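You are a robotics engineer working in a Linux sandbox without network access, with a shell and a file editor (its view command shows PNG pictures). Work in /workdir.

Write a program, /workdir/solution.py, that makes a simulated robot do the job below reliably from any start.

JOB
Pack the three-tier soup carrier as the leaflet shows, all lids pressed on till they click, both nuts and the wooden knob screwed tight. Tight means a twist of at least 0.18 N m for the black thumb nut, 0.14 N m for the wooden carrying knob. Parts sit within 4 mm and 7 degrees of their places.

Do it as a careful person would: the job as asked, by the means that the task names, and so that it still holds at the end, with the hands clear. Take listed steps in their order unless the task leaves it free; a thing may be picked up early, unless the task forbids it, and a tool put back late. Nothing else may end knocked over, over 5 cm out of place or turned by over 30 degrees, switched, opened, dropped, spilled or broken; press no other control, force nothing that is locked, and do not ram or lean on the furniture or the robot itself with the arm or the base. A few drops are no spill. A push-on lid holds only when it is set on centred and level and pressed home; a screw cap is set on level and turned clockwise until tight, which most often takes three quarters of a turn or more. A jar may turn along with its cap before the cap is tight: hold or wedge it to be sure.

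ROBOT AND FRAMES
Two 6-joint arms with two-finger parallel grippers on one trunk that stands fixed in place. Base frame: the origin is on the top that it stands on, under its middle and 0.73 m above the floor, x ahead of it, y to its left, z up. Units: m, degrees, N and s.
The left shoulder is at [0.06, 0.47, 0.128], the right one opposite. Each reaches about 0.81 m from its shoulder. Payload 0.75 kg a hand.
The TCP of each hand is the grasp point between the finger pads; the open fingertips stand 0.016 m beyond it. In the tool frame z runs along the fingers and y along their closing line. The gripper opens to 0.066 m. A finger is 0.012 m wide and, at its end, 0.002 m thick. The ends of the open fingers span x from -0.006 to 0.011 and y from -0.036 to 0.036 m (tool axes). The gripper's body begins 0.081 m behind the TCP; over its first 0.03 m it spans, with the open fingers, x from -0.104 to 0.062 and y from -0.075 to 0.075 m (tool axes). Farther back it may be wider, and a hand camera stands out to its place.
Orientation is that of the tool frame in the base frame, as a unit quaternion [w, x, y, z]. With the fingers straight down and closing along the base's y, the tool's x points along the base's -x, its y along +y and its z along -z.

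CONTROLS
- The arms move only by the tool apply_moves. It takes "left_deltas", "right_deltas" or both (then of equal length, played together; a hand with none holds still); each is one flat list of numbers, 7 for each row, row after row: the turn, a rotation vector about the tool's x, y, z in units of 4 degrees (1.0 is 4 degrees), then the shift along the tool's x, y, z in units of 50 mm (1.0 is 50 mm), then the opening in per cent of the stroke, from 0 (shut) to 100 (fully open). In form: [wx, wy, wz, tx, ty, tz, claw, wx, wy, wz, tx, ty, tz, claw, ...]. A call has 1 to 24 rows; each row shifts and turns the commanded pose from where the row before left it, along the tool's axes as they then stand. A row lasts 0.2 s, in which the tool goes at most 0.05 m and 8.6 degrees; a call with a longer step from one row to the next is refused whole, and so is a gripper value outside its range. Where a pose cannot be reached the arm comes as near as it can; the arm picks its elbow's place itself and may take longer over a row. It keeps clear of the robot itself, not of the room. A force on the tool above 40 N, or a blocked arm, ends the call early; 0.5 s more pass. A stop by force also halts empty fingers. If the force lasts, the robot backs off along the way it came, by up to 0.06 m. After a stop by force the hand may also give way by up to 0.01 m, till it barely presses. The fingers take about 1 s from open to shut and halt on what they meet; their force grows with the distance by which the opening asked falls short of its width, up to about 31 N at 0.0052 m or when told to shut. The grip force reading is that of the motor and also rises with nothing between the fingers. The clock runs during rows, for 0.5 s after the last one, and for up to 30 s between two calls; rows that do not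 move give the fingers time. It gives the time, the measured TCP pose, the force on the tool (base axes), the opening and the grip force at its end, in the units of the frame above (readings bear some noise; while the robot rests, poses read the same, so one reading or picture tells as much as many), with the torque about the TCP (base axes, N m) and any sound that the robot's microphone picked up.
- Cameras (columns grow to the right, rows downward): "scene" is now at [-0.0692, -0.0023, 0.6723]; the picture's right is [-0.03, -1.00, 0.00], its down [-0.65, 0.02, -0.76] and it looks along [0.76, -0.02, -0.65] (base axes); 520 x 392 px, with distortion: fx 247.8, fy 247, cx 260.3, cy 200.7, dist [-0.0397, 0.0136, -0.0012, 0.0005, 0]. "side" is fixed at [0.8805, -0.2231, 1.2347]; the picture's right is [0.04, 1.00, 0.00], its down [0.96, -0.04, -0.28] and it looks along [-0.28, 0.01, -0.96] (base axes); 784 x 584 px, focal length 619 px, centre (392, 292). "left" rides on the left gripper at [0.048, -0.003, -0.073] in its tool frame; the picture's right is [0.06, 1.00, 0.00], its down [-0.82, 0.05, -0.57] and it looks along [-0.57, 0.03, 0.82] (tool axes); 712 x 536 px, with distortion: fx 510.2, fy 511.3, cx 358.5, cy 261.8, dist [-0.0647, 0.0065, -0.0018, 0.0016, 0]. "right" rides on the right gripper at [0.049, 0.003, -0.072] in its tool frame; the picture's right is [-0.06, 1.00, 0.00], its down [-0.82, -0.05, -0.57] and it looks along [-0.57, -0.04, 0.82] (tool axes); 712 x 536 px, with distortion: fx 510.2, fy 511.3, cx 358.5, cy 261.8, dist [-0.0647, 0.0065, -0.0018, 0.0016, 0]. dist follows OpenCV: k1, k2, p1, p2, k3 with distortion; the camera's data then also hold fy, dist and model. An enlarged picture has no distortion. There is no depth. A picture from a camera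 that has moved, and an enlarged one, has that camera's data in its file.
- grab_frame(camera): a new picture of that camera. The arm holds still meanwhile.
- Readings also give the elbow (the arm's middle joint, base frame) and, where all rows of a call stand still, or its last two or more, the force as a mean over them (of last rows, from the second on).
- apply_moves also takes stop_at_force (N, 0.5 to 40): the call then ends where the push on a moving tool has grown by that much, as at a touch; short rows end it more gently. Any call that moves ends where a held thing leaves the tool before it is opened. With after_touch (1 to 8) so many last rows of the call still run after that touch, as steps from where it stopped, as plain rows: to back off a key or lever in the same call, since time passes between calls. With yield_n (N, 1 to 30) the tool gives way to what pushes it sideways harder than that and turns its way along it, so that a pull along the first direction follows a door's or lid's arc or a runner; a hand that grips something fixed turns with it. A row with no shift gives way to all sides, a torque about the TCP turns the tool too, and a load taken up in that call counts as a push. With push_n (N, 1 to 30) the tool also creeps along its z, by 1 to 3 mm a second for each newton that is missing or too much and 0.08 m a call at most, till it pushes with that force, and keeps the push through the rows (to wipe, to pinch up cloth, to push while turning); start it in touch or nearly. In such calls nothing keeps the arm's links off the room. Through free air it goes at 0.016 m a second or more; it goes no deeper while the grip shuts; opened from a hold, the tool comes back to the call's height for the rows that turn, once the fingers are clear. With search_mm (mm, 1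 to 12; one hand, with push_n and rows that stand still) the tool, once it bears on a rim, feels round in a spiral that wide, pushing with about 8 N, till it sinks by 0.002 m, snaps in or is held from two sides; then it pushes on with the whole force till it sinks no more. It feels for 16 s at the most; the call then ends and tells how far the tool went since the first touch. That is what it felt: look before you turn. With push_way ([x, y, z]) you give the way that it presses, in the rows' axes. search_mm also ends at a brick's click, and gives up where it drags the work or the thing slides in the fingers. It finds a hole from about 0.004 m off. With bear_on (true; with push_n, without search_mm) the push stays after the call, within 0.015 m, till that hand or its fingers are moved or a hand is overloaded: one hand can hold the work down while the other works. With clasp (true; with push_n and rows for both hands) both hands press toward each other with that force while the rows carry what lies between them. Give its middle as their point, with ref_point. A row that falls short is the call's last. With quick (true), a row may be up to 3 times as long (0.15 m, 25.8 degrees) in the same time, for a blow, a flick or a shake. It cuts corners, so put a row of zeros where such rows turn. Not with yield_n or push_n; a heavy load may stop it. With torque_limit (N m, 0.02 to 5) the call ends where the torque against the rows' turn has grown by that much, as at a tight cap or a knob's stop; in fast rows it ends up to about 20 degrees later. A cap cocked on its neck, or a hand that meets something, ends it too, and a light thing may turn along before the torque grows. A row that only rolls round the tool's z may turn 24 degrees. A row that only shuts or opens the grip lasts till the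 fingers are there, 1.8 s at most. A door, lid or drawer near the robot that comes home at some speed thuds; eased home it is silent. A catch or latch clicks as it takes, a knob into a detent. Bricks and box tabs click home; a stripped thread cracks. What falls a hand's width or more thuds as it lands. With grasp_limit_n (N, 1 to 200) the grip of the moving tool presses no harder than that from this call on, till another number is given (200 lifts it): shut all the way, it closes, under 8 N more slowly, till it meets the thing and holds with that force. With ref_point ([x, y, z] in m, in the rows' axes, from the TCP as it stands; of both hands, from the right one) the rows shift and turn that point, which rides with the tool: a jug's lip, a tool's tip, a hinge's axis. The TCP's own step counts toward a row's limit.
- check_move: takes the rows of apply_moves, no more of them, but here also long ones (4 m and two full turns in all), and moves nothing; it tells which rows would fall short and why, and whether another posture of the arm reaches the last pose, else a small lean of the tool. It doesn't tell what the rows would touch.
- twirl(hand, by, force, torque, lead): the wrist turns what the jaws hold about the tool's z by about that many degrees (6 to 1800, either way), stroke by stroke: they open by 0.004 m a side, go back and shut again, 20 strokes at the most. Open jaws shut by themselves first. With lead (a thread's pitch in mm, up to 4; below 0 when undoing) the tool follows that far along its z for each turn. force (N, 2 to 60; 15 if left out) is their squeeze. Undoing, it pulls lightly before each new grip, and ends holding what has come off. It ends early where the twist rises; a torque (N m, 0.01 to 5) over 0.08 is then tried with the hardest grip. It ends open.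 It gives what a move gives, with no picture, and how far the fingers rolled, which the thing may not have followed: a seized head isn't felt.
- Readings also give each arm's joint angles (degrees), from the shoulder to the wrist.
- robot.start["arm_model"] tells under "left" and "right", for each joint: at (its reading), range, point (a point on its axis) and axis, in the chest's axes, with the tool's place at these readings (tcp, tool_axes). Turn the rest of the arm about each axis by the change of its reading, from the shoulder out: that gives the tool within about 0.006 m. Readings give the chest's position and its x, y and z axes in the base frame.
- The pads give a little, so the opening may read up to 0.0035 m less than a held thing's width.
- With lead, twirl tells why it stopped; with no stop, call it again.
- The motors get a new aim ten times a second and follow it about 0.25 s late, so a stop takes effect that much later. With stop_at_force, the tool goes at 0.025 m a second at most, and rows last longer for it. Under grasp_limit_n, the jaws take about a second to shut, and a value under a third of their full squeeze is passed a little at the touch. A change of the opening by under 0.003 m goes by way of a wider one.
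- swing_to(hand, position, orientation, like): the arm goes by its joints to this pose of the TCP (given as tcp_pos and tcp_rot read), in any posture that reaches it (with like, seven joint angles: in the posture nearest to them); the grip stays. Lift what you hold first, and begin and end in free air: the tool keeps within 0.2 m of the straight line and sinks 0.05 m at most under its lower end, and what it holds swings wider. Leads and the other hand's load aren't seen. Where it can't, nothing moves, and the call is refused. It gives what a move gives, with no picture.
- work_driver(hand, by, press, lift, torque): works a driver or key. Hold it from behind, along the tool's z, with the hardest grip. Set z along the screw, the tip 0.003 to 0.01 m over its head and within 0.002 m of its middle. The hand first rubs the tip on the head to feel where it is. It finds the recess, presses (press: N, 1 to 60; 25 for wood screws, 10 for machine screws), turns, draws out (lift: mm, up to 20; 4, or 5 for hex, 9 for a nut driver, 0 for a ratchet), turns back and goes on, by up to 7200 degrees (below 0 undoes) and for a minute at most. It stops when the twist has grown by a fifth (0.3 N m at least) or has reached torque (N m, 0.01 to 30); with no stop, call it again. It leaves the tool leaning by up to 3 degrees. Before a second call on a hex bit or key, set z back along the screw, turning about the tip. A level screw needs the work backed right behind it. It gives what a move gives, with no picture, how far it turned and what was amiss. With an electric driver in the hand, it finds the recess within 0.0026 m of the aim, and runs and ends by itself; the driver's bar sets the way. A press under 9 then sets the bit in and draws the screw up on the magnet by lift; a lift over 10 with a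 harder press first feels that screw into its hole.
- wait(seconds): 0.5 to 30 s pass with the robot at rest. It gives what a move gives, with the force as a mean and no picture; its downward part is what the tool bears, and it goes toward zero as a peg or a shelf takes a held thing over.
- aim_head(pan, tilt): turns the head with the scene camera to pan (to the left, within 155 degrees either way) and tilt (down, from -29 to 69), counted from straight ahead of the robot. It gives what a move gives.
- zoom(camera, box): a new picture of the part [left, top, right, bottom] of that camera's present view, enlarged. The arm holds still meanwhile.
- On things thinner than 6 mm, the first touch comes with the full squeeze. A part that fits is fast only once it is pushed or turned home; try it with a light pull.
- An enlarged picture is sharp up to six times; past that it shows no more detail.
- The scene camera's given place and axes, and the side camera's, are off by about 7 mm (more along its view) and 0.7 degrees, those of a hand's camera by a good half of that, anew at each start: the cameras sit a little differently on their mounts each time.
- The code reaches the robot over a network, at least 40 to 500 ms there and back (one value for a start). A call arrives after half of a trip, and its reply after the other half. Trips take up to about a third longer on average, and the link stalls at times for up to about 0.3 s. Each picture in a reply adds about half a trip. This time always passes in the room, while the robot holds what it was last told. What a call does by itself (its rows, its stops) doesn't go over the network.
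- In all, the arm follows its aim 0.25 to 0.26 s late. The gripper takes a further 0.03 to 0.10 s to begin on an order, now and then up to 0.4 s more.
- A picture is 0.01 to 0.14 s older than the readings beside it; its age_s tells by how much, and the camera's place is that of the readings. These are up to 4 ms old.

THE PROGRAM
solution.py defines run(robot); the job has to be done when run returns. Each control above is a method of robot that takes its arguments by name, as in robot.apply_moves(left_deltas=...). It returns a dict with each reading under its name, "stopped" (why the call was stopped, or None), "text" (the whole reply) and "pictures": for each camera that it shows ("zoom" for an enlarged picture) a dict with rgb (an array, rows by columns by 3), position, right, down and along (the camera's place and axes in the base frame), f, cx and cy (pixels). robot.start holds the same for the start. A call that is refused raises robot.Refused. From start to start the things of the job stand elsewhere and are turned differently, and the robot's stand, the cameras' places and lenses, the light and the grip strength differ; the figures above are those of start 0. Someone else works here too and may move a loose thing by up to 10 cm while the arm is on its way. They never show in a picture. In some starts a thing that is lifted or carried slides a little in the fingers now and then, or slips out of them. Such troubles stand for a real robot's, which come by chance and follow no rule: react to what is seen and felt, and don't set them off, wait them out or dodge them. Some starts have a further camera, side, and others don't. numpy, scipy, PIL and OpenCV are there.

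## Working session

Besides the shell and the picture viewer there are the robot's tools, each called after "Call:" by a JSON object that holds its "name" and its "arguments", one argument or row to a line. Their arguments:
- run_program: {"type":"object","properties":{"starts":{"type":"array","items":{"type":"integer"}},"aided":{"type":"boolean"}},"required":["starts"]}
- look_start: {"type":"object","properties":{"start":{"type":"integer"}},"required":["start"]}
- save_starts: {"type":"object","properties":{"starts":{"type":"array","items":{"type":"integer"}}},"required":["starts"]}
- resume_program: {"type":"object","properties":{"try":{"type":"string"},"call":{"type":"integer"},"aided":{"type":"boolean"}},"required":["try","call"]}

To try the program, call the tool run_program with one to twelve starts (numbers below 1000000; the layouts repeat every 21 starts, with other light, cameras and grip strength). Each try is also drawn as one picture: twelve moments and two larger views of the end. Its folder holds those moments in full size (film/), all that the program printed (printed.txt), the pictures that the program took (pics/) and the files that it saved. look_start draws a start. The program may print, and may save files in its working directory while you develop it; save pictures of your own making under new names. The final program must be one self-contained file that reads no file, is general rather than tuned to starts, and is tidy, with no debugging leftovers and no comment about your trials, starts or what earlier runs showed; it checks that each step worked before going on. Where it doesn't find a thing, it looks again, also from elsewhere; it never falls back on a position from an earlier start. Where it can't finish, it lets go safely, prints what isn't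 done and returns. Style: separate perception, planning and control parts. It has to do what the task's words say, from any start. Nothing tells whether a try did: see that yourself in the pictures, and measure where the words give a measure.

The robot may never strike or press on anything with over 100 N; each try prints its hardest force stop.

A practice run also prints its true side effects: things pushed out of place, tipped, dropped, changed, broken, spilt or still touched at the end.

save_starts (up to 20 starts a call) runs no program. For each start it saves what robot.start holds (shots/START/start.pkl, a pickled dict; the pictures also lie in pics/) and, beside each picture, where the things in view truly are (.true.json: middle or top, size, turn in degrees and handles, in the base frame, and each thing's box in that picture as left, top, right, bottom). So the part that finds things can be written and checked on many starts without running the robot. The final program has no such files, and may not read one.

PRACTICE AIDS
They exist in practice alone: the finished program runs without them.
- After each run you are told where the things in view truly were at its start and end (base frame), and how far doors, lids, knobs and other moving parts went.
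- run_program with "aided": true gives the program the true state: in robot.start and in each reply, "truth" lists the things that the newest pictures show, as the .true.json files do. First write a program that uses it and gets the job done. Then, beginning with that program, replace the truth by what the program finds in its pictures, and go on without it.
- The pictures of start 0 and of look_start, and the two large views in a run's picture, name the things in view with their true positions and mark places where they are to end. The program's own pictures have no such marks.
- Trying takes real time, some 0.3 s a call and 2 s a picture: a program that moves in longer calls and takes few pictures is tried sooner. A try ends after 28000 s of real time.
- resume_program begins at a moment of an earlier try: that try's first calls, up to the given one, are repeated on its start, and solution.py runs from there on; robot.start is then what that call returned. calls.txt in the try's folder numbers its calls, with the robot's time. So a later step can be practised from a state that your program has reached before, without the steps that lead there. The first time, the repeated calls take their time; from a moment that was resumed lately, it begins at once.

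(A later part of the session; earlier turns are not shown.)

```bash
cd /workdir; cat src/i_control.py | sed -n 1,215p; sed -n '/^class Thing/,/^class /p' src/e_belief.py
```

```text
from h_grips import *

# =============================================================================
# Control: the calls to the robot, and the soft joints
# =============================================================================

JOINT_SIGNS = {"left": np.array([-1, 1, 1, -1, 1, -1]), "right": np.ones(6)}
GIVE = np.array([0.2, 0.134, 0.102, 0.7, 0.9, 1.5]) * DEG
FRICTION = np.array([0.13, 0.18, 0.1, 0.15, 0.17, 0.19]) * DEG
LOADED_FRICTION = np.array([0, 0.074, 0.066, 0, 0, 0]) * DEG
JOINT_LEVERS = np.array([0.55, 0.55, 0.35, 0.2, 0.2, 0.08])
ROW_SHIFT, ROW_TURN, MOST_ROWS = 0.033, 6 * DEG, 24


def read_joints(reading, side, chain):
    """The joint angles that best agree with the rounded readings of joints, tool and elbow."""
    q = np.delete(reading[f"{side}_joint angles"], 2) * DEG * JOINT_SIGNS[side]
    read = make_pose(reading[f"{side}_tcp_pos"], Rotation.from_quat(np.roll(reading[f"{side}_tcp_rot"], -1)).as_matrix())
    tool, points, axes = chain.links(q)
    elbow = np.c_[np.cross(axes[:2], points[2] - points[0]).T, np.zeros((3, 4))]
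    weights = np.repeat([10, 0.7, 10], 3)
    slopes = np.vstack([chain.jacobian(q), elbow]) * weights[:, None]
    misses = np.r_[difference(read, tool), reading[f"{side}_elbow"] - points[2]] * weights
    return q + np.linalg.solve(slopes.T @ slopes + np.eye(6), slopes.T @ misses)


class Hand:
    """One arm with its gripper: what it was last told, what it holds, and the end at which it took that."""

    def __init__(self, side, arm):
        self.side, self.arm, self.held, self.grip, self.origin = side, arm, None, None, None
        self.aim, self.aim_known, self.opening = arm.q, False, FULL_OPENING

    @property
    def load(self):
        return self.held and (self.held.kind, self.held.relative)

    def lead(self, q, ways=0, push=(0, 0, 0)):
        """The aim that brings the joints, moving these ways, to q, with the tool pushing with that force."""
        torques = self.arm.chain.weight_torques(q, self.arm.load) - push @ self.arm.chain.jacobian(q)[:3]
        return q + ways * (FRICTION + LOADED_FRICTION * np.abs(torques)) - GIVE * torques

    def leads(self, postures):
        """The aims that take the joints through the postures and leave them at ease in the last."""
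        steps = np.diff([self.arm.q, *postures], axis=0)
        ways = np.sign(steps) * (np.abs(steps) * JOINT_LEVERS > 0.03 * np.max(np.abs(steps) * JOINT_LEVERS, 1)[:, None])
        aims = [self.lead(q, way) for q, way in zip(postures, ways)]
        return [*aims, aims[-1], self.lead(postures[-1])]

    def rows(self, aims):
        tools = [self.arm.chain.tool(aim) for aim in (self.aim, *aims)]
        steps = [inverse(before) @ after for before, after in zip(tools, tools[1:])]
        claw = min(100 * self.opening / FULL_OPENING, 100)
        return np.ravel([[*rotation_vector(step[:3, :3]) / (4 * DEG), *step[:3, 3] / 0.05, claw] for step in steps]).round(7).tolist()

    def efforts(self, path):
        """How many rows each step of a joint path takes at full speed."""
        tools = [self.arm.chain.tool(q) for q in path]
        changes = np.array([difference(*pair) for pair in zip(tools[1:], tools)])
        turns = np.maximum(norm(changes[:, 3:]), np.abs(np.diff(path, axis=0)).max(1) / 1.5)
        return np.maximum(norm(changes[:, :3]) / ROW_SHIFT, turns / ROW_TURN) + 1e-6


def paced(paths, speed):
    """Yields pieces of the hands' joint paths, row by row, that each start and end gently and fit in one call."""
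    marks = np.r_[0, np.cumsum(np.max([hand.efforts(path) for hand, path in paths.items()], 0))] / speed
    pieces = int(np.ceil(marks[-1] / 18))
    for count in itertools.count(2):
        steps = np.minimum(np.minimum(np.arange(count), np.arange(count)[::-1]) * 0.28 + 0.16, 1)
        if steps.sum() >= marks[-1] / pieces:
            break
    for piece in range(pieces):
        at = (piece + np.cumsum(steps) / steps.sum()) * marks[-1] / pieces
        yield {hand: list(np.transpose([np.interp(at, marks, joint) for joint in path.T])) for hand, path in paths.items()}


class Driver:
    """Makes the calls to the robot, and keeps the world's arms up to date with its readings."""

    def __init__(self, robot):
        self.robot, self.reading, self.clicks = robot, robot.start, 0
        arms, cameras = {}, {"scene": Camera("scene", None)}
        for side in SIDES:
            chain = Chain(np.add(self.reading["chest position"], self.reading["arm_model"][side]["point"][1]))
            arms[side] = ArmModel(chain, read_joints(self.reading, side, chain))
            mount = inverse(arms[side].pose) @ read_camera_pose(robot.grab_frame(camera=side)["pictures"][side])
            cameras[side] = Camera(side, mount, arms[side])
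        self.world = World(arms, cameras)
        self.hands = {arm: Hand(side, arm) for side, arm in arms.items()}

    def call(self, name, **arguments):
        try:
            reply = getattr(self.robot, name)(**arguments)
        except self.robot.Refused as refusal:
            for hand in self.hands.values():
                hand.aim_known = False
            raise Unable(f"the robot refused: {refusal}") from None
        self.clicks += any("heard" in line and ("snap" in line or "click" in line) for line in reply["text"].splitlines())
        if "clock" in reply:
            self.reading = reply
            for side, arm in self.world.arms.items():
                self.world.filter.move(arm, read_joints(reply, side, arm.chain), reply[f"{side}_opening"])
        return reply

    def play(self, aims, **options):
        """Sends each hand's aims as rows; returns why the call was stopped, or None."""
        stopped = self.call("apply_moves", **{f"{hand.side}_deltas": hand.rows(aims[hand]) for hand in aims}, **options)["stopped"]
        for hand in aims:
            hand.aim, hand.aim_known = (hand.arm.q, False) if stopped else (aims[hand][-1], hand.aim_known)
        return stopped

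    def play_through(self, aims, **options):
        if stopped := self.play(aims, **options):
            raise Unable(stopped)

    def swing(self, hand, aim):
        """Gives the joints a new aim nearby. They keep to it more closely than to that of rows."""
        tool = hand.arm.chain.tool(aim)
        reply = self.call("swing_to", hand=hand.side, position=tool[:3, 3].tolist(),
                          orientation=np.roll(Rotation.from_matrix(tool[:3, :3]).as_quat(), 1).tolist(),
                          like=list(self.reading[f"{hand.side}_joint angles"]))
        hand.aim, hand.aim_known = (hand.arm.q, False) if reply["stopped"] else (aim, True)

    def fix_aim(self, hand):
        """Tells the arm to stay where it is, which makes its commanded pose known."""
        self.swing(hand, hand.lead(hand.arm.q))

    def follow(self, legs, speed=1.0):
        """Moves through legs, each of which holds a joint path for the same hands."""
        batches = []
        for piece in (piece for paths in legs for piece in paced(paths, speed)):
            if batches and all(len(batches[-1][hand]) + len(piece[hand]) + 2 <= MOST_ROWS for hand in piece):
                batches[-1] = {hand: batches[-1][hand] + piece[hand] for hand in piece}
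            else:
                batches.append(piece)
        for batch in batches:
            self.play_through({hand: hand.leads(postures) for hand, postures in batch.items()})
            for hand, postures in batch.items():
                self.expect(hand, postures[-1], 0.012)

    def expect(self, hand, q, leeway):
        """Stops pressing on, and raises Unable, if the tool is not within leeway of where a posture has it."""
        if norm((hand.arm.tool(q) - hand.arm.pose)[:3, 3]) > leeway:
            self.fix_aim(hand)
            raise Unable(f"the {hand.side} hand is held up")

    def slide(self, hand, tool, speed=0.5):
        """Takes the tool straight to a pose."""
        path = line(hand.arm, tool)
        if path is None:
            raise Unable("the way is out of reach")
        self.follow([{hand: path}], speed)

    def lift(self, hand, height):
        """Takes the tool straight up to a height, or as near to it as the arm reaches."""
        if not hand.aim_known:
            self.fix_aim(hand)
        for rise in np.arange(height - hand.arm.pose[2, 3], 2 * MM, -4 * MM):
            if (path := line(hand.arm, shifted(hand.arm.pose, rise * UP))) is not None:
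                return self.follow([{hand: path}], 0.4)

    def travel(self, hand, tool):
        """Takes the tool to a pose, clear of everything."""
        if not hand.aim_known:
            self.fix_aim(hand)
        q = posture_for(hand.arm, tool)
        if np.abs(q - hand.arm.q).max() < DEG:
            return
        paths = route(Room(self.world, hand.arm), hand.arm.q, q, max(hand.opening, hand.arm.opening), hand.load)
        self.follow([{hand: path} for path in paths], 0.6 if hand.held and hand.held.kind.mass > 0.1 else 1.0)

    def settle(self, hand, tool, points, across, upward=1.4 * MM, attempts=14):
        """Nudges the joints until some points, given in the tool frame, are about where that pose has them."""
        arm, goal = hand.arm, posture_for(hand.arm, tool)
        extra = np.zeros((3, 6))
        for attempt in range(attempts):
            misses = (apply(arm.pose, points) - apply(tool, points)) / [across, across, upward]
            if max(norm(misses[:, :2]).max(), np.abs(misses[:, 2]).max()) < 1 + 0.06 * attempt:
                break
            ways = (np.sign(goal - arm.q) * (np.abs(goal - arm.q) * JOINT_LEVERS > 0.3 * MM)).astype(int)
            self.swing(hand, hand.lead(goal, 0.95 * ways) + extra[ways, range(6)])
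            extra[ways, range(6)] += np.clip(0.25 * (goal - arm.q), -0.1 * DEG, 0.1 * DEG) * np.abs(ways)
            if attempt:
                self.expect(hand, goal, 0.007)

    def sink(self, hand, depth):
        """Lowers or raises the tool by the shoulder alone, which leaves the other joints stuck where they are."""
        self.swing(hand, hand.lead(hand.arm.lowered(hand.arm.q, depth), np.sign(depth) * SHOULDER))

    def rise(self, hand, height):
        """Takes the tool a little way straight up, keeping closely to its line."""
        if (q := hand.arm.nearest_joints(shifted(hand.arm.pose, height * UP))) is not None:
            self.swing(hand, hand.leads([q])[0])

    def relax(self, hands):
        self.play_through({hand: [hand.lead(hand.arm.q)] * 2 for hand in hands})

    def push(self, hand, force):
        """Presses straight down with that force."""
        self.swing(hand, hand.lead(hand.arm.q, SHOULDER, -UP * force))

    def roll(self, hand, angle, pace, **options):
        """Turns the wrist about the tool's z, by pace a row at the most; returns why it was stopped, or None."""
        count = int(abs(angle) / pace) + 1
        return self.play({hand: [hand.aim + WRIST_ROLL * angle * (row + 1) / count for row in range(count)]}, **options)

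    def set_fingers(self, hands, opening, squeeze=200):
        for hand in hands:
            hand.opening = opening
        self.play_through({hand: [hand.aim] * 2 for hand in hands}, grasp_limit_n=squeeze)
class Thing(Placed):
    """One thing of a kind. guise is what it looks like while a grip deforms it."""

    seated, guise, last_spot = False, None, None

    def __init__(self, kind):
        super().__init__()
        self.kind, self.name, self.grips_tried = kind, kind.name, []

    @property
    def found(self):
        return self.relative is not None and (not isinstance(self.parent, Thing) or self.parent.found)

    @property
    def middle(self):
        return apply(self.pose, self.kind.shape.middle)

    def lose(self):
        self.last_spot = self.middle * [1, 1, 0]
        self.relative, self.parent, self.seated = None, None, False

    def rides_on(self, other):
        return self is other or self.parent is other or isinstance(self.parent, Thing) and self.parent.rides_on(other)


class Camera(Placed):
```

```bash
cd /workdir; cat dev/harness.py; cat dev/ed.py; cat dev/rv.py; cat fk
```

```text
"""Dev wrapper: logging to log.txt, overlays in ov/, checkpoints for resume."""
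import os;os.environ['OMP_NUM_THREADS']=os.environ['OPENBLAS_NUM_THREADS']='1'
import sys,pickle,time,re,glob,shutil,traceback
if os.path.basename(os.getcwd())!='workdir' and not os.path.exists('src'): shutil.copytree('/workdir/src','src',ignore=shutil.ignore_patterns('__pycache__'))
sys.path.insert(0,os.path.abspath('src'));sys.dont_write_bytecode=True
from l_job import *
import c_parts,l_job,k_skills,h_grips,j_looking
cv2.setNumThreads(1);np.set_printoptions(precision=1,suppress=True,linewidth=200,floatmode='fixed')
class S: n=0;clock=0;log=None;robot=None;job=None;last=None;cams={}
UN=np.repeat([MM,DEG],3)
def f1(v): return '['+' '.join('%.1f'%x for x in np.ravel(v))+']'
def log(*a):
    if S.log is None: S.log=open('log.txt','w',buffering=1)
    print(S.n,'%.0fs'%S.clock,*[f1(x) if isinstance(x,np.ndarray) else x for x in a],file=S.log)
class Spy:
    def __init__(s,r): s.r=r;s.start=r.start;s.Refused=r.Refused
    def __getattr__(s,name):
        def f(**a):
            S.n+=1
            try: r=getattr(s.r,name)(**a)
            except s.Refused as e: log('REFUSED',name,e);raise
            S.last=r
            if 'clock' in r:
                S.clock=r['clock']
                ex=[x for x in r['text'].split('\n') if not re.match(r'(clock|left_|right_|chest|head pan|left joints allow|right joints allow|stops so far)',x) and 'mean' not in x]
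                if ex: log('TEXT',name,ex)
            return r
        return f
class P(pickle.Pickler):
    def persistent_id(s,o):
        if isinstance(o,Kind): return next((k for k,v in vars(c_parts).items() if v is o),'sq%f'%(2*o.shape.high[1]))
        if isinstance(o,Spy): return 'robot'
        if isinstance(o,(Patch,Shape)): return 'none'
class U(pickle.Unpickler):
    def persistent_load(s,k): return S.robot if k=='robot' else None if k=='none' else squashed(ROLL,float(k[2:])) if k[:2]=='sq' else getattr(c_parts,k)
def mark(job,name):
    S.unables=0
    if 'clock' not in S.last: job.worker.driver.call('wait',seconds=.5)
    os.makedirs('ck',exist_ok=True);P(open(f'ck/{S.n}_{S.clock:.1f}_{name}.pkl','wb')).dump(job);log('MARK',name,'cpu',round(time.process_time()))
    if name=='surveyed': P(open('world.pkl','wb')).dump(job.world);log('missing',[t.name for t in job.world.things if not t.found])
def wrapm(cls,name,before=None,after=None):
    o=getattr(cls,name)
    def f(*a,**k):
        c=before and before(*a,**k)
        r=o(*a,**k)
        if after: after(c,r,*a,**k)
        return r
    setattr(cls,name,f)
def overlay(W,v,fits):
    im=v.rgb[...,::-1].copy();p=Patch.__new__(Patch);p.view,p.pose,p.rgb,p.f,p.centre=v,v.pose,v.rgb,v.f,v.centre
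    for t,f in fits.items():
        px=p.outline(f.kind.shape,t.pose if f.good else getattr(f,'pose',t.pose),f.things[v],4)[1]
        for x,y in np.rint(px).astype(int): im[y,x]=(0,255,0) if f.good else (0,0,255)
    os.makedirs('ov',exist_ok=True);cv2.imwrite(f'ov/{S.n}.jpg',im,[cv2.IMWRITE_JPEG_QUALITY,92,cv2.IMWRITE_JPEG_SAMPLING_FACTOR,cv2.IMWRITE_JPEG_SAMPLING_FACTOR_444])
def obs(c,fits,W,v,things,sought=None):
    if getattr(S,'target',None) not in fits: return
    f=fits[S.target];bad=[f'{t.name} q{g.quality:.2f} v{g.seen:.2f} s{g.surprise:.0f}' for t,g in fits.items() if t is not S.target and not g.good and g.seen>.3]
    log('    see',v.camera.name,S.target.name,'ok' if f.good else 'faint' if f.passable else 'BAD',f'q{f.quality:.2f} v{f.seen:.2f} s{f.surprise:.1f}',f.change/UN,f'+{sum(g.good for g in fits.values())-f.good}',*bad);overlay(W,v,fits)
wrapm(World,'observe',None,obs)
wrapm(Looker,'look',lambda s,t,*a,**k:setattr(S,'target',t),lambda *a,**k:setattr(S,'target',None))
wrapm(Driver,'settle',lambda s,h,tool,pts,*a,**k:(S.n,(apply(h.arm.pose,pts)-apply(tool,pts)).mean(0)/MM),lambda c,r,s,h,tool,pts,*a,**k:log('    settle',S.n-c[0],c[1],'->',(apply(h.arm.pose,pts)-apply(tool,pts)).mean(0)/MM) if S.n>c[0] else 0)
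wrapm(Driver,'sink',lambda s,h,d:apply(h.arm.pose,PAD),lambda c,r,s,h,d:log('    sink %.1f'%(d/MM),(apply(h.arm.pose,PAD)-c)/MM,'F',np.array(s.reading[h.side+'_ft_force'])))
wrapm(Driver,'set_fingers',None,lambda c,r,s,hs,o,*a,**k:o or log('    fingers',np.array([h.arm.opening/MM for h in hs])))
def gdesc(g): return 'pitch %.0f at %s'%(np.arctan2(-g.tool[2,0],-g.tool[2,2])/DEG,f1(g.tool[:3,3]/MM))
wrapm(Worker,'take',lambda s,m:log('MOVE',m.thing.name,s.hands[m.arm].side,gdesc(m.grip),'cost %.1f/%.1f'%(m.take.cost,m.cost),m.thing.pose[:3,3]/MM,'tilt %.0f'%(tilt_of(m.thing.pose)/DEG),'->',m.goal[:3,3]/MM,'SEAT' if m.last else 'rest'))
wrapm(Worker,'pass_gate',None,lambda c,r,s,h,g,*a:log('  gate',r,difference(h.held.pose,nearest_likeness(h.held.kind,g.pose,h.held.pose))/UN))
wrapm(Driver,'relax',lambda s,hs:[log('    force',np.array(s.reading[h.side+'_ft_force']),'z %.1f'%(h.arm.pose[2,3]/MM)) for h in hs])
wrapm(Driver,'push',None,lambda c,r,s,h,f:log('    push',f,apply(h.arm.pose,TIP)/MM,'F',np.array(s.reading[h.side+'_ft_force'])))
wrapm(Worker,'approach',None,lambda c,r,s,t:log('FASTEN',t.name,r[0].side,gdesc(r[1]),'cost %.1f'%r[2].cost,t.pose[:3,3]/MM))
wrapm(Worker,'stroke',None,lambda c,r,s,h,t,g,tool,span,*e:log('  stroke',np.array(span)/DEG,e[0],'%.2f'%e[1],'-> %.0f'%(r[0]/DEG),r[1],t.relative[:3,3]/MM,s.world.of(FRAME)[0].pose[:2,3]/MM))
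wrapm(Job,'fill',None,lambda c,r,j,s,k:s.part.found and s.part.parent is s.base and log('SEAT',s.kind.name,r,difference(s.part.pose,nearest_likeness(s.kind,s.pose,s.part.pose))/UN))
wrapm(Worker,'let_go',lambda s,h,place,base=None:log('    letgo',(h.held.pose-place)[:3,3]/MM,'tilt %.0f'%(tilt_of(h.held.pose)/DEG)))
wrapm(Looker,'find_again',lambda s,t:log('FIND',t.name,t.last_spot/MM),lambda c,r,s,t:log('FOUND',t.name,t.pose[:3,3]/MM,'tilt %.0f'%(tilt_of(t.pose)/DEG)))
k_skills.print=l_job.print=log
def rec_(c,r,s,aims,**k):
    with open('servo.pkl','ab') as f:
        for h in aims: pickle.dump(dict(n=S.n,t0=c[1],t=S.clock,side=h.side,q0=c[0][h][0],aim0=c[0][h][1],aims=np.array(aims[h]),q=h.arm.q,tau=h.arm.chain.weight_torques(h.arm.q,h.arm.load),who=[x.name for x in traceback.extract_stack()[-6:-1]],opt=k,ft=np.r_[s.reading[h.side+'_ft_force'],s.reading[h.side+'_ft_torque']]),f)
oi=Unable.__init__
def ui(s,*a):
    oi(s,*a)
    if any(f.name in ('go_to_any','passing_trouble') for f in traceback.extract_stack()): return
    log('UNABLE',*a,[f.name for f in traceback.extract_stack()[-5:-1]]);S.unables=getattr(S,'unables',0)+1
    if S.unables>getattr(S,'most',99): raise KeyError('too many')
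Unable.__init__=ui
for m,nm in (('find_things','surveyed'),('set_up','carried'),('complete','done')): wrapm(Job,m,None,lambda c,r,j,*a,nm=nm:S.nomark or mark(j,nm))
S.nomark=False
wrapm(Job,'set_up',None,lambda c,r,j:log('STATION',j.plan.station[:2,3]/MM,'%.0f'%(yaw_of(j.plan.station)/DEG),'max trouble %.1f'%max(j.plan.troubles)))
def go_on(job):
    if not job.plan: job.set_up()
    done=list(job.seats)
    for n,seat in enumerate(leaflet_seats(job.frame)):
        if n<len(done): seat.part=done[n].part
        else: job.complete(seat)
def load(robot):
    S.robot=Spy(robot);S.last=robot.start;S.clock=robot.start['clock']
    for f in sorted(glob.glob('/workdir/runs/*/ck/*.pkl'),key=lambda f:(round(abs(float(os.path.basename(f).split('_')[1])-S.clock),1),-os.path.getmtime(f)))[:6]:
        job=U(open(f,'rb')).load();r=job.worker.driver.reading
        if max(norm(np.subtract(r[h+'_tcp_pos'],robot.start[h+'_tcp_pos'])) for h in SIDES)<.003:
            S.n=int(os.path.basename(f).split('_')[0]);S.job=job;[vars(c).setdefault('sums',.01*np.eye(6,7)) for c in job.world.cameras.values()];log('resumed',f);return job
    raise Exception('no checkpoint')
def main(robot,resume=None):
    S.most=1 if robot.start['clock']>1 else 5
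    try:
        if robot.start['clock']>1: job=load(robot);(resume or go_on)(job)
        else: S.robot=Spy(robot);S.job=Job(S.robot);S.job.run();S.job.worker.stand_clear();log('FINISHED');print('finished')
    except Exception: log(traceback.format_exc()[-900:]);print(traceback.format_exc()[-100:])
def sub(f,a,b):
    import glob
    f=glob.glob(f'/workdir/src/{f}*.py')[0] if len(f)==1 else f
    s=open(f).read();assert s.count(a)==1,(f,s.count(a),a);open(f,'w').write(s.replace(a,b))
def redef(f,name,new):
    """replace a def/class (name or Class.method) by new text"""
    import glob,ast
    f=glob.glob(f'/workdir/src/{f}*.py')[0];s=open(f).read();n=ast.parse(s)
    for part in name.split('.'): n=[x for x in n.body if getattr(x,'name',0)==part][0]
    L=s.split('\n');a=min([n.lineno]+[d.lineno for d in n.decorator_list])-1
    L[a:n.end_lineno+(0 if new else 1)]=new.strip('\n').split('\n') if new else [];open(f,'w').write('\n'.join(L))
"""rebuild views of a run from ov/ numbers"""
import sys;sys.path.insert(0,'/workdir/dev')
from harness import *
import json
from scipy.optimize import minimize
def ck(run,n): return U(open(min(glob.glob(f'/workdir/runs/{run}/ck/*'),key=lambda f:abs(int(os.path.basename(f).split('_')[0])-n)),'rb')).load()
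_c={}
def view(run,job,n,cam):
    W=job.world;ov=cv2.resize(cv2.imread(f'/workdir/runs/{run}/ov/{n}.jpg'),(64,48),interpolation=cv2.INTER_AREA).astype(float)
    if run not in _c: _c[run]={f:cv2.resize(cv2.imread(f),(64,48),interpolation=cv2.INTER_AREA).astype(float) for f in sorted(glob.glob(f'/workdir/runs/{run}/pics/*.png'))}
    e={f:np.abs(i-ov)[12:36,16:48].mean() for f,i in _c[run].items()};f=max(f for f in e if e[f]<min(e.values())+.15)
    p=json.load(open(f[:-3]+'json'));p['rgb']=cv2.imread(f)[...,::-1];c=W.cameras[cam];a=c.parent
    if a: W.filter.move(a,a.chain.joints(read_camera_pose(p)@inverse(c.read_mount)),FULL_OPENING)
    v=View(p,c,{});W.enter(v);return v
def edge_score(v,shape,pose,things=(),grain=.25*MM):
    k=Kind.__new__(Kind);k.surface=NUT.surface*shape.radius/NUT.shape.radius*1.1
    p=v.__dict__.setdefault('pp',None) or patch_around(v,k,pose,4*MM,grain);v.pp=p
    pts,px,nr,_=p.outline(shape,pose,list(things),2);o,w=p.peaks(px,nr,3)
    return np.sqrt((w*np.exp(-.5*(o/.8)**2)).max(1)).mean()
#!/bin/bash
# fk starts...: noisy dry runs on two cores
cd /workdir; echo "$@" | tr ' ' '\n' | xargs -P2 -n1 ./py dev/fake.py > /tmp/fk.txt 2>&1; cut -c1-230 /tmp/fk.txt | head -${N:-36}
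```

```bash
cd /workdir; cat src/d_vision.py | sed -n 1,360p; cat dev/fake.py | head -70; cat dev/q40.py
```

```text
from c_parts import *

# =============================================================================
# Perception: pictures
# =============================================================================

# Ranges of hue (degrees), saturation and brightness, the last as a share of the table's.
COLOURS = {
    "blue": ((195, 250), (0.12, 1), (0.1, 1)), "green": ((58, 120), (0.35, 1), (0.1, 0.8)),
    "red": ((0, 22), (0.45, 1), (0.3, 1)), "orange": ((16, 29), (0.4, 1), (0.9, 3)),
    "crust": ((33, 41), (0.45, 0.7), (0.7, 1.4)), "yellow": ((41, 62), (0.45, 1), (0.35, 1.3)),
    "chutney": ((75, 150), (0.1, 1), (0.3, 1.3)), "brown": ((15, 31), (0.3, 0.85), (0.15, 0.7)),
    "wood": ((26, 36), (0.35, 0.6), (0.65, 1.3)), "black": (None, (0, 0.3), (0, 0.55)),
    "grey": (None, (0, 0.35), (0, 0.8)), "steel": (None, (0, 0.13), (0.4, 9)), "white": (None, (0, 0.25), (0.6, 9))}
TABLE_TINT = np.array([1.0, 0.955, 0.84])
OPPONENT_COLOURS = np.array([[0.33, 0.34, 0.33], [0.8, -0.8, 0], [0.35, 0.35, -0.7]], np.float32)
DIRECTIONS = 12
FINEST_GRAIN = 0.3 * MM
HAND_MARGIN = 0.8 * MM
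GOOD_FIT, FAINT_FIT = 0.5, 0.32
SCATTER = np.vstack([np.zeros(6), 1.3 * np.random.default_rng(0).normal(size=(19, 6))])


class Pinhole:
    """A picture without distortion: rgb, f, centre and the camera's pose."""

    @property
    def eye(self):
        return self.pose[:3, 3]

    @property
    def size(self):
        return np.array(self.rgb.shape[1::-1])

    def depth(self, points):
        return (points - self.eye) @ self.pose[:3, 2]

    def project(self, points):
        return (points - self.eye) @ self.pose[:3, :2] * self.f / np.maximum(self.depth(points), MM)[..., None] + self.centre

    def shows(self, points, border=2):
        pixels = self.project(points)
        return np.all((pixels > border) & (pixels < self.size - 1 - border), -1) & (self.depth(points) > 0.02)

    def ray(self, pixels):
        return (pixels - self.centre) / self.f @ self.pose[:3, :2].T + self.pose[:3, 2]

    def at_height(self, pixels, height):
        rays = self.ray(pixels)
        return self.eye + rays * (height - self.eye[2]) / np.minimum(rays[..., 2:], -0.01)

    def bounds(self, points, border):
        """The corners of the part of the picture that holds the points."""
        pixels = self.project(points)
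        return [np.clip(corner, 0, self.size).astype(int) for corner in (pixels.min(0) - border, pixels.max(0) + border)]


class View(Pinhole):
    """A picture, with the arms' joints and openings at its time."""

    def __init__(self, picture, camera, postures):
        self.camera, self.postures = camera, postures
        self.f, self.centre = picture["f"], np.array([picture["cx"], picture["cy"]]) - 0.5
        self.rgb = np.asarray(picture["rgb"], np.uint8)
        if np.any(picture.get("dist", 0)):
            lens, plain = (np.array([[self.f, 0, self.centre[0]], [0, fy, self.centre[1]], [0, 0, 1]])
                           for fy in (picture.get("fy", self.f), self.f))
            maps = cv2.initUndistortRectifyMap(lens, np.array(picture["dist"]), None, plain, self.size, cv2.CV_32FC1)
            self.rgb = cv2.remap(self.rgb, *maps, cv2.INTER_CUBIC, borderMode=cv2.BORDER_REPLICATE)
        self.pose = read_camera_pose(picture)
        self.robot = []

    def whole(self, scale, known=()):
        """The whole picture as a patch of about that scale, without the edges of the robot and of known things."""
        patch = whole_patch(self, min(round(2 * np.log2(scale)), 0), tuple(known))
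        patch.pose = self.pose
        return patch

    def past_robot(self):
        """A coarse picture that is 0 where the view shows the robot, and else 1."""
        pixels = np.stack(np.meshgrid(*(np.arange(4, side, 8) for side in self.size)), -1)
        return self.visible(self.at_height(pixels.reshape(-1, 2), 0), []).reshape(pixels.shape[:2]).astype(np.uint8)

    def visible(self, points, things):
        """Tells which points are in the picture and hidden neither by things nor by the robot."""
        seen = self.shows(points)
        for solids, margin in ((things, {}), (self.robot, {"margin": HAND_MARGIN})):
            for shape, pose in solids:
                if seen.any():
                    seen[seen] = ~shape.hides(pose, self.eye, points[seen], **margin)
        return seen


def read_camera_pose(picture):
    u, _, v = np.linalg.svd(np.c_[picture["right"], picture["down"], picture["along"]])
    return make_pose(picture["position"], u @ v)


def table_colour(views, spots):
    """The table's colour as one camera shows it, from the paler half of its lit spots."""
    pixels = np.vstack([view.rgb[tuple(view.project(spots[view.shows(spots)]).astype(int).T[::-1])]
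                        for view in views]).astype(float)
    pixels = pixels[pixels.max(1) > 0.6 * np.percentile(pixels.max(1), 80)]
    saturation = 1 - pixels.min(1) / pixels.max(1)
    return np.median(pixels[saturation < np.median(saturation)], 0)


def edge_weight(gx, gy, normal):
    """How clearly colour gradients show an edge with that normal, from 0 to 1."""
    nx, ny = normal[..., :1], normal[..., 1:]
    strength = np.maximum(norm(gx * nx + gy * ny) - 1.5 * norm(gy * nx - gx * ny) - 0.5, 0)
    return strength / (strength + 2.5)


def directions(normals):
    return np.rint(np.arctan2(normals[:, 1], normals[:, 0]) * DIRECTIONS / np.pi).astype(int) % DIRECTIONS


class Patch(Pinhole):
    """A part of a view, scaled down, in which edges and colours are sought."""

    def __init__(self, view, low, high, scale):
        self.view, self.pose = view, view.pose
        self.rgb = cv2.resize(view.rgb[low[1]:high[1], low[0]:high[0]].astype(np.float32), None,
                              fx=scale, fy=scale, interpolation=cv2.INTER_AREA)
        self.f, self.centre = view.f * scale, (view.centre - low + 0.5) * scale - 0.5
        smooth = cv2.transform(cv2.GaussianBlur(self.rgb, (0, 0), 0.8), OPPONENT_COLOURS)
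        self.gradients = [cv2.Sobel(smooth, -1, dx, 1 - dx, scale=1 / 8) for dx in (1, 0)]
        self.maps, self.masks = {}, [1] * DIRECTIONS

    def visible(self, points, things):
        """Tells which points the patch shows past the things; with None for things, all count as shown."""
        return np.ones(len(points), bool) if things is None else self.view.visible(points, things) & self.shows(points)

    def outline(self, shape, pose, things, spacing):
        """The visible edge points of a shape, their pixels, their normals there, and their share of all."""
        points, tangents = shape.edges(pose, self.eye, spacing * norm(apply(pose, shape.middle) - self.eye) / self.f)
        own = ~shape.hides(pose, self.eye, points)
        seen = self.visible(points[own], things)
        points, tangents = points[own][seen], tangents[own][seen]
        pixels = self.project(points)
        normals = unit(self.project(points + 1e-4 * tangents) - pixels)[:, ::-1] * [1, -1]
        return points, pixels, normals, len(points) / max(len(seen), 1)

    def peaks(self, pixels, normals, reach):
        """The offsets and weights of the clearest edges along each normal."""
        steps = np.arange(-reach - 0.5, reach + 0.6, 0.5)
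        places = (pixels[:, None] + steps[:, None] * normals[:, None]).astype(np.float32)
        gx, gy = (cv2.remap(g, places, None, cv2.INTER_CUBIC) for g in self.gradients)
        slope = norm(gx * normals[:, None, :1] + gy * normals[:, None, 1:])
        before, here, after = slope[:, :-2], slope[:, 1:-1], slope[:, 2:]
        weights = edge_weight(gx, gy, normals[:, None])[:, 1:-1] * ((here > before) & (here >= after))
        offsets = steps[1:-1] + 0.25 * (before - after) / np.minimum(before + after - 2 * here, -1e-6)
        best = np.argsort(-weights, 1)[:, :4]
        return np.take_along_axis(offsets, best, 1), np.take_along_axis(weights, best, 1)

    def map(self, key):
        """How well each pixel shows a colour (by name) or an edge (by the number of its direction)."""
        if key not in self.maps:
            if key in COLOURS:
                balanced = self.rgb * (TABLE_TINT / self.view.camera.table_colour).astype(np.float32)
                channels = cv2.split(cv2.cvtColor(cv2.GaussianBlur(balanced, (0, 0), 0.8), cv2.COLOR_RGB2HSV))
                excess = 0
                for channel, limits, slack in zip(channels, COLOURS[key], (5, 0.1, 0.12)):
                    if limits:
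                        off = np.abs(wrap(channel - np.mean(limits), 360)) - np.ptp(limits) / 2
                        excess = excess + (np.maximum(off, 0) / slack) ** 2
                self.maps[key] = np.exp(-excess)
            else:
                normal = rot_z(key * np.pi / DIRECTIONS)[:2, 0].astype(np.float32)
                self.maps[key] = cv2.GaussianBlur(edge_weight(*self.gradients, normal) * self.masks[key], (0, 0), 1)
        return self.maps[key]

    def sweep(self, keys, pixels, reach):
        """The sum of the maps at the pixels, for each shift of them within reach."""
        total = np.zeros((2 * reach + 1, 2 * reach + 1), np.float32)
        for key, (x, y) in zip(keys, np.rint(pixels).astype(int) - reach):
            piece = self.map(key)[max(y, 0):max(y + len(total), 0), max(x, 0):max(x + len(total), 0)]
            top, left = max(-y, 0), max(-x, 0)
            total[top:top + piece.shape[0], left:left + piece.shape[1]] += piece
        return total

    def sweep_edges(self, pixels, normals, reach):
        return self.sweep(directions(normals), pixels, reach) / max(len(pixels), 1)

    def sweep_colours(self, kind, pose, things, reach):
        """How well the colours of a thing agree with the picture, for each shift within reach."""
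        agreement = np.ones((2 * reach + 1, 2 * reach + 1))
        for colour, points in kind.paints.items():
            points = apply(pose, points)
            points = points[~kind.shape.hides(pose, self.eye, points) & self.visible(points, things)]
            agreement *= (self.sweep([colour] * len(points), self.project(points), reach) + 0.5) / (len(points) + 1)
        return agreement ** (1 / max(len(kind.paints), 1))


@functools.lru_cache(maxsize=3)
def whole_patch(view, half_octaves, known):
    patch = Patch(view, np.zeros(2, int), view.size, 2 ** (half_octaves / 2))
    masks = np.tile(cv2.resize(view.past_robot, patch.size), (DIRECTIONS, 1, 1))
    for thing in known:
        if patch.shows(apply(thing.pose, thing.kind.surface)).any():
            _, pixels, normals, _ = patch.outline(thing.kind.shape, thing.pose, [], 3)
            for turn in (-1, 0, 1):
                masks[((directions(normals) + turn) % DIRECTIONS, *np.rint(pixels).astype(int).T[::-1])] = 0
    patch.masks = [cv2.erode(mask, np.ones((7, 7))) for mask in masks]
    return patch


def in_the_way(view, things, middle, radius):
    """Those of the things that may hide something of a ball."""
    way, span = unit(middle - view.eye), norm(middle - view.eye)
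    offsets = [apply(pose, shape.middle) - view.eye for shape, pose in things]
    return [thing for thing, offset in zip(things, offsets)
            if norm(offset - way * np.clip(offset @ way, 0, span)) < thing[0].radius + radius]


def patch_around(view, kind, pose, border, grain):
    """The patch that shows a thing with a border, at about grain a pixel; None if it is out of view."""
    points = apply(pose, kind.surface[::3])
    points = points[view.shows(points)]
    if len(points) < 8:
        return None
    pixel = np.median(view.depth(points)) / view.f
    scale = min(pixel / grain, 1.0)
    return Patch(view, *view.bounds(points, border / pixel + 10 / scale), scale)


def top_shift(scores):
    """The best score of a sweep and its shift."""
    row, column = np.unravel_index(scores.argmax(), scores.shape)
    return scores[row, column], np.array([column, row]) - len(scores) // 2


def rough_shift(view, kind, pose, prior, things):
    """The likeliest change of a pose that puts the thing's outline on edges of the view, and its covariance."""
    middle = apply(pose, kind.shape.middle)
    across = (view.pose[:3, :2] - np.outer(view.pose[:3, 2], (view.project(middle) - view.centre) / view.f)).T
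    across = across @ lever(middle - pose[:3, 3])[:3]
    spread = across @ prior @ across.T
    radius = 3.5 * np.sqrt(np.linalg.eigvalsh(spread)[1])
    patch = radius > 5 * MM and patch_around(view, kind, pose, radius, max(radius / 25, kind.shape.radius / 70))
    if not patch:
        return np.zeros(6), prior
    pixel = max(patch.depth(middle), 0.05) / patch.f
    reach = int(radius / pixel) + 1
    _, pixels, normals, _ = patch.outline(kind.shape, pose, things, 4)
    shifts = np.stack(np.meshgrid(*[np.arange(-reach, reach + 1) * pixel] * 2), -1)
    penalty = 0.006 * np.sum(shifts @ np.linalg.inv(spread) * shifts, -1)
    shift = top_shift(patch.sweep_edges(pixels, normals, reach) - penalty)[1] * pixel
    gain = prior @ across.T @ np.linalg.inv(spread + np.eye(2) * MM ** 2)
    return gain @ shift, prior - gain @ across @ prior


def descend(edges, stiffness, change, steps, widths):
    """From each first step, seeks the step that puts the outline on edges; returns the best one's results."""
    slopes, offsets, weights = edges
    for width in widths:
        shares = weights * np.exp(-0.5 * ((offsets - (steps @ slopes.T)[..., None]) / width) ** 2)
        matched = np.sqrt(shares.max(2))
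        shares /= (shares.sum(2, keepdims=True) + 0.15) * 2 * width
        information = slopes.T * shares.sum(2)[:, None] @ slopes
        pull = np.sum(shares * offsets, 2) @ slopes - stiffness @ change
        steps = np.linalg.solve(information + stiffness, pull[..., None])[..., 0]
    best = np.argmax(matched.mean(1) * min(len(slopes), 120) - np.sum((steps + change) @ stiffness * (steps + change), 1))
    return steps[best], information[best], matched[best].mean()


class Fit:
    """The pose near a given one at which a thing's edges best match some views.

    quality tells how much of the visible outline lies on edges, seen how much of it is visible.
    """

    def __init__(self, views, kind, pose, prior, things, finest=FINEST_GRAIN):
        self.quality = self.seen = self.surprise = 0.0
        middle = apply(pose, kind.shape.middle)
        self.kind, self.things = kind, {view: in_the_way(view, things, middle, kind.shape.radius + 0.02) for view in views}
        self.change, spread = rough_shift(views[0], kind, pose, prior, self.things[views[0]])
        stiffness = np.linalg.inv(prior)
        scatter = SCATTER @ np.linalg.cholesky(spread).T
        doubt = np.sqrt(np.trace(spread[:3, :3]) / 3) + np.sqrt(np.trace(spread[3:5, 3:5]) / 4) * kind.shape.radius
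        finest = max(finest, kind.shape.radius / 300)
        for grain, reach, spacing, steps, widths in (
                (max(min(doubt / 3, kind.shape.radius / 25, 1.2 * MM), finest), 9, 5, scatter, (3, 2.4, 1.9, 1.5, 1.2, 1, 1)),
                (finest, 4, 4, scatter[:1], (1.6, 1.2, 1.0, 0.85, 0.7, 0.7))):
            self.pose = changed(pose, self.change)
            self.patches = [patch for view in views if (patch := patch_around(view, kind, self.pose, 2 * MM, grain))]
            edges = self.measure(reach, spacing)
            if len(edges[0]) < 10:
                self.quality = self.seen = 0.0
                return
            step, self.information, self.quality = descend(edges, stiffness, self.change, steps, widths)
            self.change = self.change + step
        self.pose = changed(pose, self.change)
        self.surprise = np.sqrt(self.change @ stiffness @ self.change)

    @property
    def good(self):
        return self.quality > GOOD_FIT and self.seen > 0.15 and self.surprise < 5

    @property
    def passable(self):
        """A faint outline will do, if most of it is seen and it lies about where it was expected."""
        needed = FAINT_FIT + 0.2 * max(1 - self.seen, 0) + 0.012 * norm(self.change[:3]) / MM
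        return self.good or self.quality > needed and self.seen > 0.3 and self.surprise < 3.2

    @property
    def absent(self):
        return self.quality < GOOD_FIT / 2 and self.seen > 0.6

    def weaken(self, prior, noise):
        """Makes the result what it would be if the measurement had this further noise."""
        stiffness, kept = np.linalg.inv(prior), np.linalg.inv(np.eye(6) + self.information @ noise)
        pull, self.information = kept @ (self.information + stiffness) @ self.change, kept @ self.information
        self.change = np.linalg.solve(self.information + stiffness, pull)

    def measure(self, reach, spacing):
        """For each outline point, how it moves across its edge with the pose, and the edges near it."""
        rows, self.seen = [(np.zeros((0, 6)), np.zeros((0, 4)), np.zeros((0, 4)))], 0.0
        for patch in self.patches:
            points, pixels, normals, share = patch.outline(self.kind.shape, self.pose, self.things[patch.view], spacing)
            if len(points):
                pull = np.c_[normals * patch.f, -np.sum(normals * (pixels - patch.centre), 1)]
                pull = pull @ patch.pose[:3, :3].T / patch.depth(points)[:, None]
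                rows.append((np.c_[pull, np.cross(points - self.pose[:3, 3], pull)], *patch.peaks(pixels, normals, reach)))
                self.seen += share
        return [np.vstack(column) for column in zip(*rows)]

    def colour(self):
        """How well the thing's colours agree with the views at the fitted pose."""
        return np.mean([patch.sweep_colours(self.kind, self.pose, self.things[patch.view], 0)[0, 0]
                        for patch in self.patches] or [0.0])


def align(view, things):
    """The camera pose, turned by up to some degrees, at which the things best match the view."""
    patch = view.whole(0.35)
    best = (0.0, view.pose)
    for roll in np.arange(-8, 8.1, 1.0) * DEG:
        patch.pose = view.pose @ make_pose(axes=rot_z(roll))
        pixels, normals = (np.vstack(column) for column in zip(
            *(patch.outline(shape, pose, [], 4)[1:3] for shape, pose in things)))
        if len(pixels) > 40:
            score, shift = top_shift(patch.sweep_edges(pixels, normals, int(0.2 * patch.f)))
            middle = pixels.mean(0)
            turn = np.cross(unit(patch.ray(middle + shift)), unit(patch.ray(middle)))
            best = max(best, (score, changed(patch.pose, np.r_[0, 0, 0, turn])), key=rank)
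    return best


def best_turn(view, kind, pose):
    """The pose, turned about its own axis, at which a thing with a round body best matches the view."""
    patch = view.whole(view.depth(pose[:3, 3]) / view.f / (1.5 * MM))
    return max((pose @ make_pose(axes=rot_z(turn)) for turn in np.arange(0, kind.period, 5 * DEG)),
               key=lambda turned: patch.sweep_edges(*patch.outline(kind.shape, turned, None, 4)[1:3], 8).max())
"""blind dry run: python dev/fake.py S  (log in /tmp/fakeS/log.txt)"""
import sys;sys.path.insert(0,'/workdir/dev')
from harness import *
import harness
class Fake:
    class Refused(Exception): pass
    def __init__(s,W):
        s.C={h:a.chain for h,a in W.arms.items()};s.q={h:a.q.copy() for h,a in W.arms.items()};s.cmd={h:s.C[h].tool(s.q[h]) for h in SIDES};s.o={h:FULL_OPENING for h in SIDES};s.t=0;s.W=W;s.width=0;s.start=s.read()
    def read(s):
        r=dict(clock=s.t,stopped=None,text='clock')
        for h in SIDES:
            T,Pp,_=s.C[h].links(s.q[h]);r.update({h+'_tcp_pos':T[:3,3],h+'_tcp_rot':np.roll(Rotation.from_matrix(T[:3,:3]).as_quat(),1),h+'_elbow':Pp[2],h+'_opening':s.o[h],h+'_joint angles':np.insert(s.q[h]*JOINT_SIGNS[h]/DEG,2,0),h+'_ft_force':np.zeros(3),h+'_ft_torque':np.zeros(3)})
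        return r
    def swing_to(s,hand,position,orientation,like): s.cmd[hand]=make_pose(position,Rotation.from_quat(np.roll(orientation,-1)).as_matrix());return s.apply_moves(noise=.05,**{hand+'_deltas':[0]*6+[s.o[hand]/FULL_OPENING*100]})
    def wait(s,seconds): s.t+=seconds;return s.read()
    def apply_moves(s,**a):
        for h in SIDES:
            R=np.reshape(a.get(h+'_deltas',[]),(-1,7));assert len(R)<=24
            if len(R): s.t+=len(R)*.2+.8
            for r in R:
                assert norm(r[3:6])<=1 and (norm(r[:3])*4<=8.6*(1+2*a.get('quick',0)) or abs(r[2])<=6 and norm(r[[0,1,3,4,5]])<1e-6),r
                s.cmd[h]=s.cmd[h]@make_pose(r[3:6]*.05,rotation(r[:3]*4*DEG));c=s.C[h].joints(s.cmd[h]);t=s.C[h].weight_torques(c,s.W.arms[h].load);c=c+GIVE*t+rng.normal(size=6)*a.get('noise',.12)*DEG;b=FRICTION+LOADED_FRICTION*abs(t)
                s.q[h]=np.clip(s.q[h],c-b,c+b);s.o[h]=r[6]/100*FULL_OPENING or s.width
            if len(R)>8 and s.W.arms[h].load and s.W.arms[h].load[0]<.5 and rng.random()<.004:
                s.width=0;log('FAKE slip');return dict(s.read(),stopped='the held thing left the tool')
        return s.read()

def noise(*a): return rng.normal(size=6)*sigmas(*a)
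def look(s,t,hand,all_eyes=False):
    if getattr(t,'blind',0)>0 or getattr(t,'moved',0): t.blind=getattr(t,'blind',0)-1;return False
    if rng.random()<.006: t.blind=1;log('FAKE blind');return False
    if not t.parent and not t.grips_tried and t.kind is not SPOON and rng.random()<.01: t.moved=1;log('FAKE moved');return False
    for a in W.arms.values(): a.correct(np.r_[np.zeros(12),noise(.15,.1,0,0)-.05*(a.errors-a.e0)[12:18],np.zeros(6)])
    if getattr(t,'was',0) is not t.parent:
        t.correct(noise(1.2,1.2,2,2) if isinstance(t.parent,ArmModel) else noise(1.5 if t.kind is ROLL else .5 if t.parent or t.kind is SPOON else 1.3,.25,.3,0 if t.parent else 1));t.was=t.parent
    s.strays.discard(t);return True
def find_again(s,t):
    s.strays.discard(t);room=Room(W,W.arms['left'],None,False);tr=cKDTree(room.points[:,:2])
    for i in range(3000):
        p=t.last_spot[:2]+rng.normal(size=2)*(.03+i*3e-5);g=W.off_board(p)
        if tr.query(p)[0]>t.kind.radius+.008 and (g<-.5*t.kind.radius or g>t.kind.radius) and min(norm(p-a.chain.shoulder[:2]) for a in W.arms.values())<.68: break
    t.relative=make_pose([*p,BOARD_TOP*(g<0)],rot_z(t.yaw0));t.moved=0;log('FOUND',t.name,p/MM)
def dinit(s,robot): s.robot,s.reading,s.world,s.clicks=robot,F.start,W,0;s.hands={a:Hand(h,a) for h,a in W.arms.items()}
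def linit(s,d): s.driver,s.world,s.busy,s.strays=d,W,set(),set()
os_=Worker.stroke
def stroke(s,h,t,g,*a):
    F.width=g.width-MM;r=os_(s,h,t,g,*a);t.turned=getattr(t,'turned',0)+r[0];t.relative[2,3]-=r[0]/THREAD_TURN*.0055*(t.turned<THREAD_TURN);return r[0],t.turned>THREAD_TURN
def world(st): return U(open(sorted(f for f in glob.glob('/workdir/runs/*_start*/world.pkl') if int(f.split('start')[1].split('/')[0])%21==int(st)%21)[-1],'rb')).load()
if __name__=='__main__':
  Driver.__init__=dinit;Looker.__init__=linit;Looker.survey=lambda s:0;Looker.look=look;Looker.find_again=find_again;S.nomark=True;Looker.seek=lambda *a:0;Driver.push=lambda s,*a:setattr(s,'clicks',s.clicks+1);Worker.stroke=stroke
  wrapm(Worker,'take',lambda s,m:setattr(F,'width',m.grip.width-MM));wrapm(Worker,'carry',lambda *a:setattr(F,'width',.009))
  for st in sys.argv[1:]:
    rng=np.random.default_rng(int(st));W=world(st);os.makedirs(f'/tmp/fake{st}',exist_ok=True);os.chdir(f'/tmp/fake{st}');S.log=None;S.n=0
    F=Fake(W);S.robot=Spy(F)
    for t in W.things: t.grips_tried=[];t.yaw0=yaw_of(t.pose) if t.found else 0
    for a in W.arms.values(): a.e0=a.errors.copy()
    t=time.time();J=Job(S.robot)
    try: J.run();J.worker.stand_clear()
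    except Unable as e: print(st,'GAVE UP',e,len(J.seats));P(open('job.pkl','wb')).dump(J)
    except Exception: print(traceback.format_exc()[-500:]);break
    L=open('log.txt').read();print(st,'calls',S.n,'cpu',round(time.time()-t),'moves',L.count('MOVE'),'strokes',L.count('stroke '),re.findall(r'FAKE (.)',L),dict(collections.Counter(l.split('UNABLE ')[1].split(' [')[0][-36:] for l in L.split('\n') if 'UNABLE' in l and not re.search('left the tool|as it should|where it was',l))),flush=True)
from crops import *
run='037_start40';job=ck(run,0);W=job.world;V=views(run,job);t=W.of(KNOB)[0]
crops(W,V,t.middle,.05,[(KNOB,t.pose)]+[(BOARD,b.pose) for b in W.of(BOARD)],size=300,cols=4)
```

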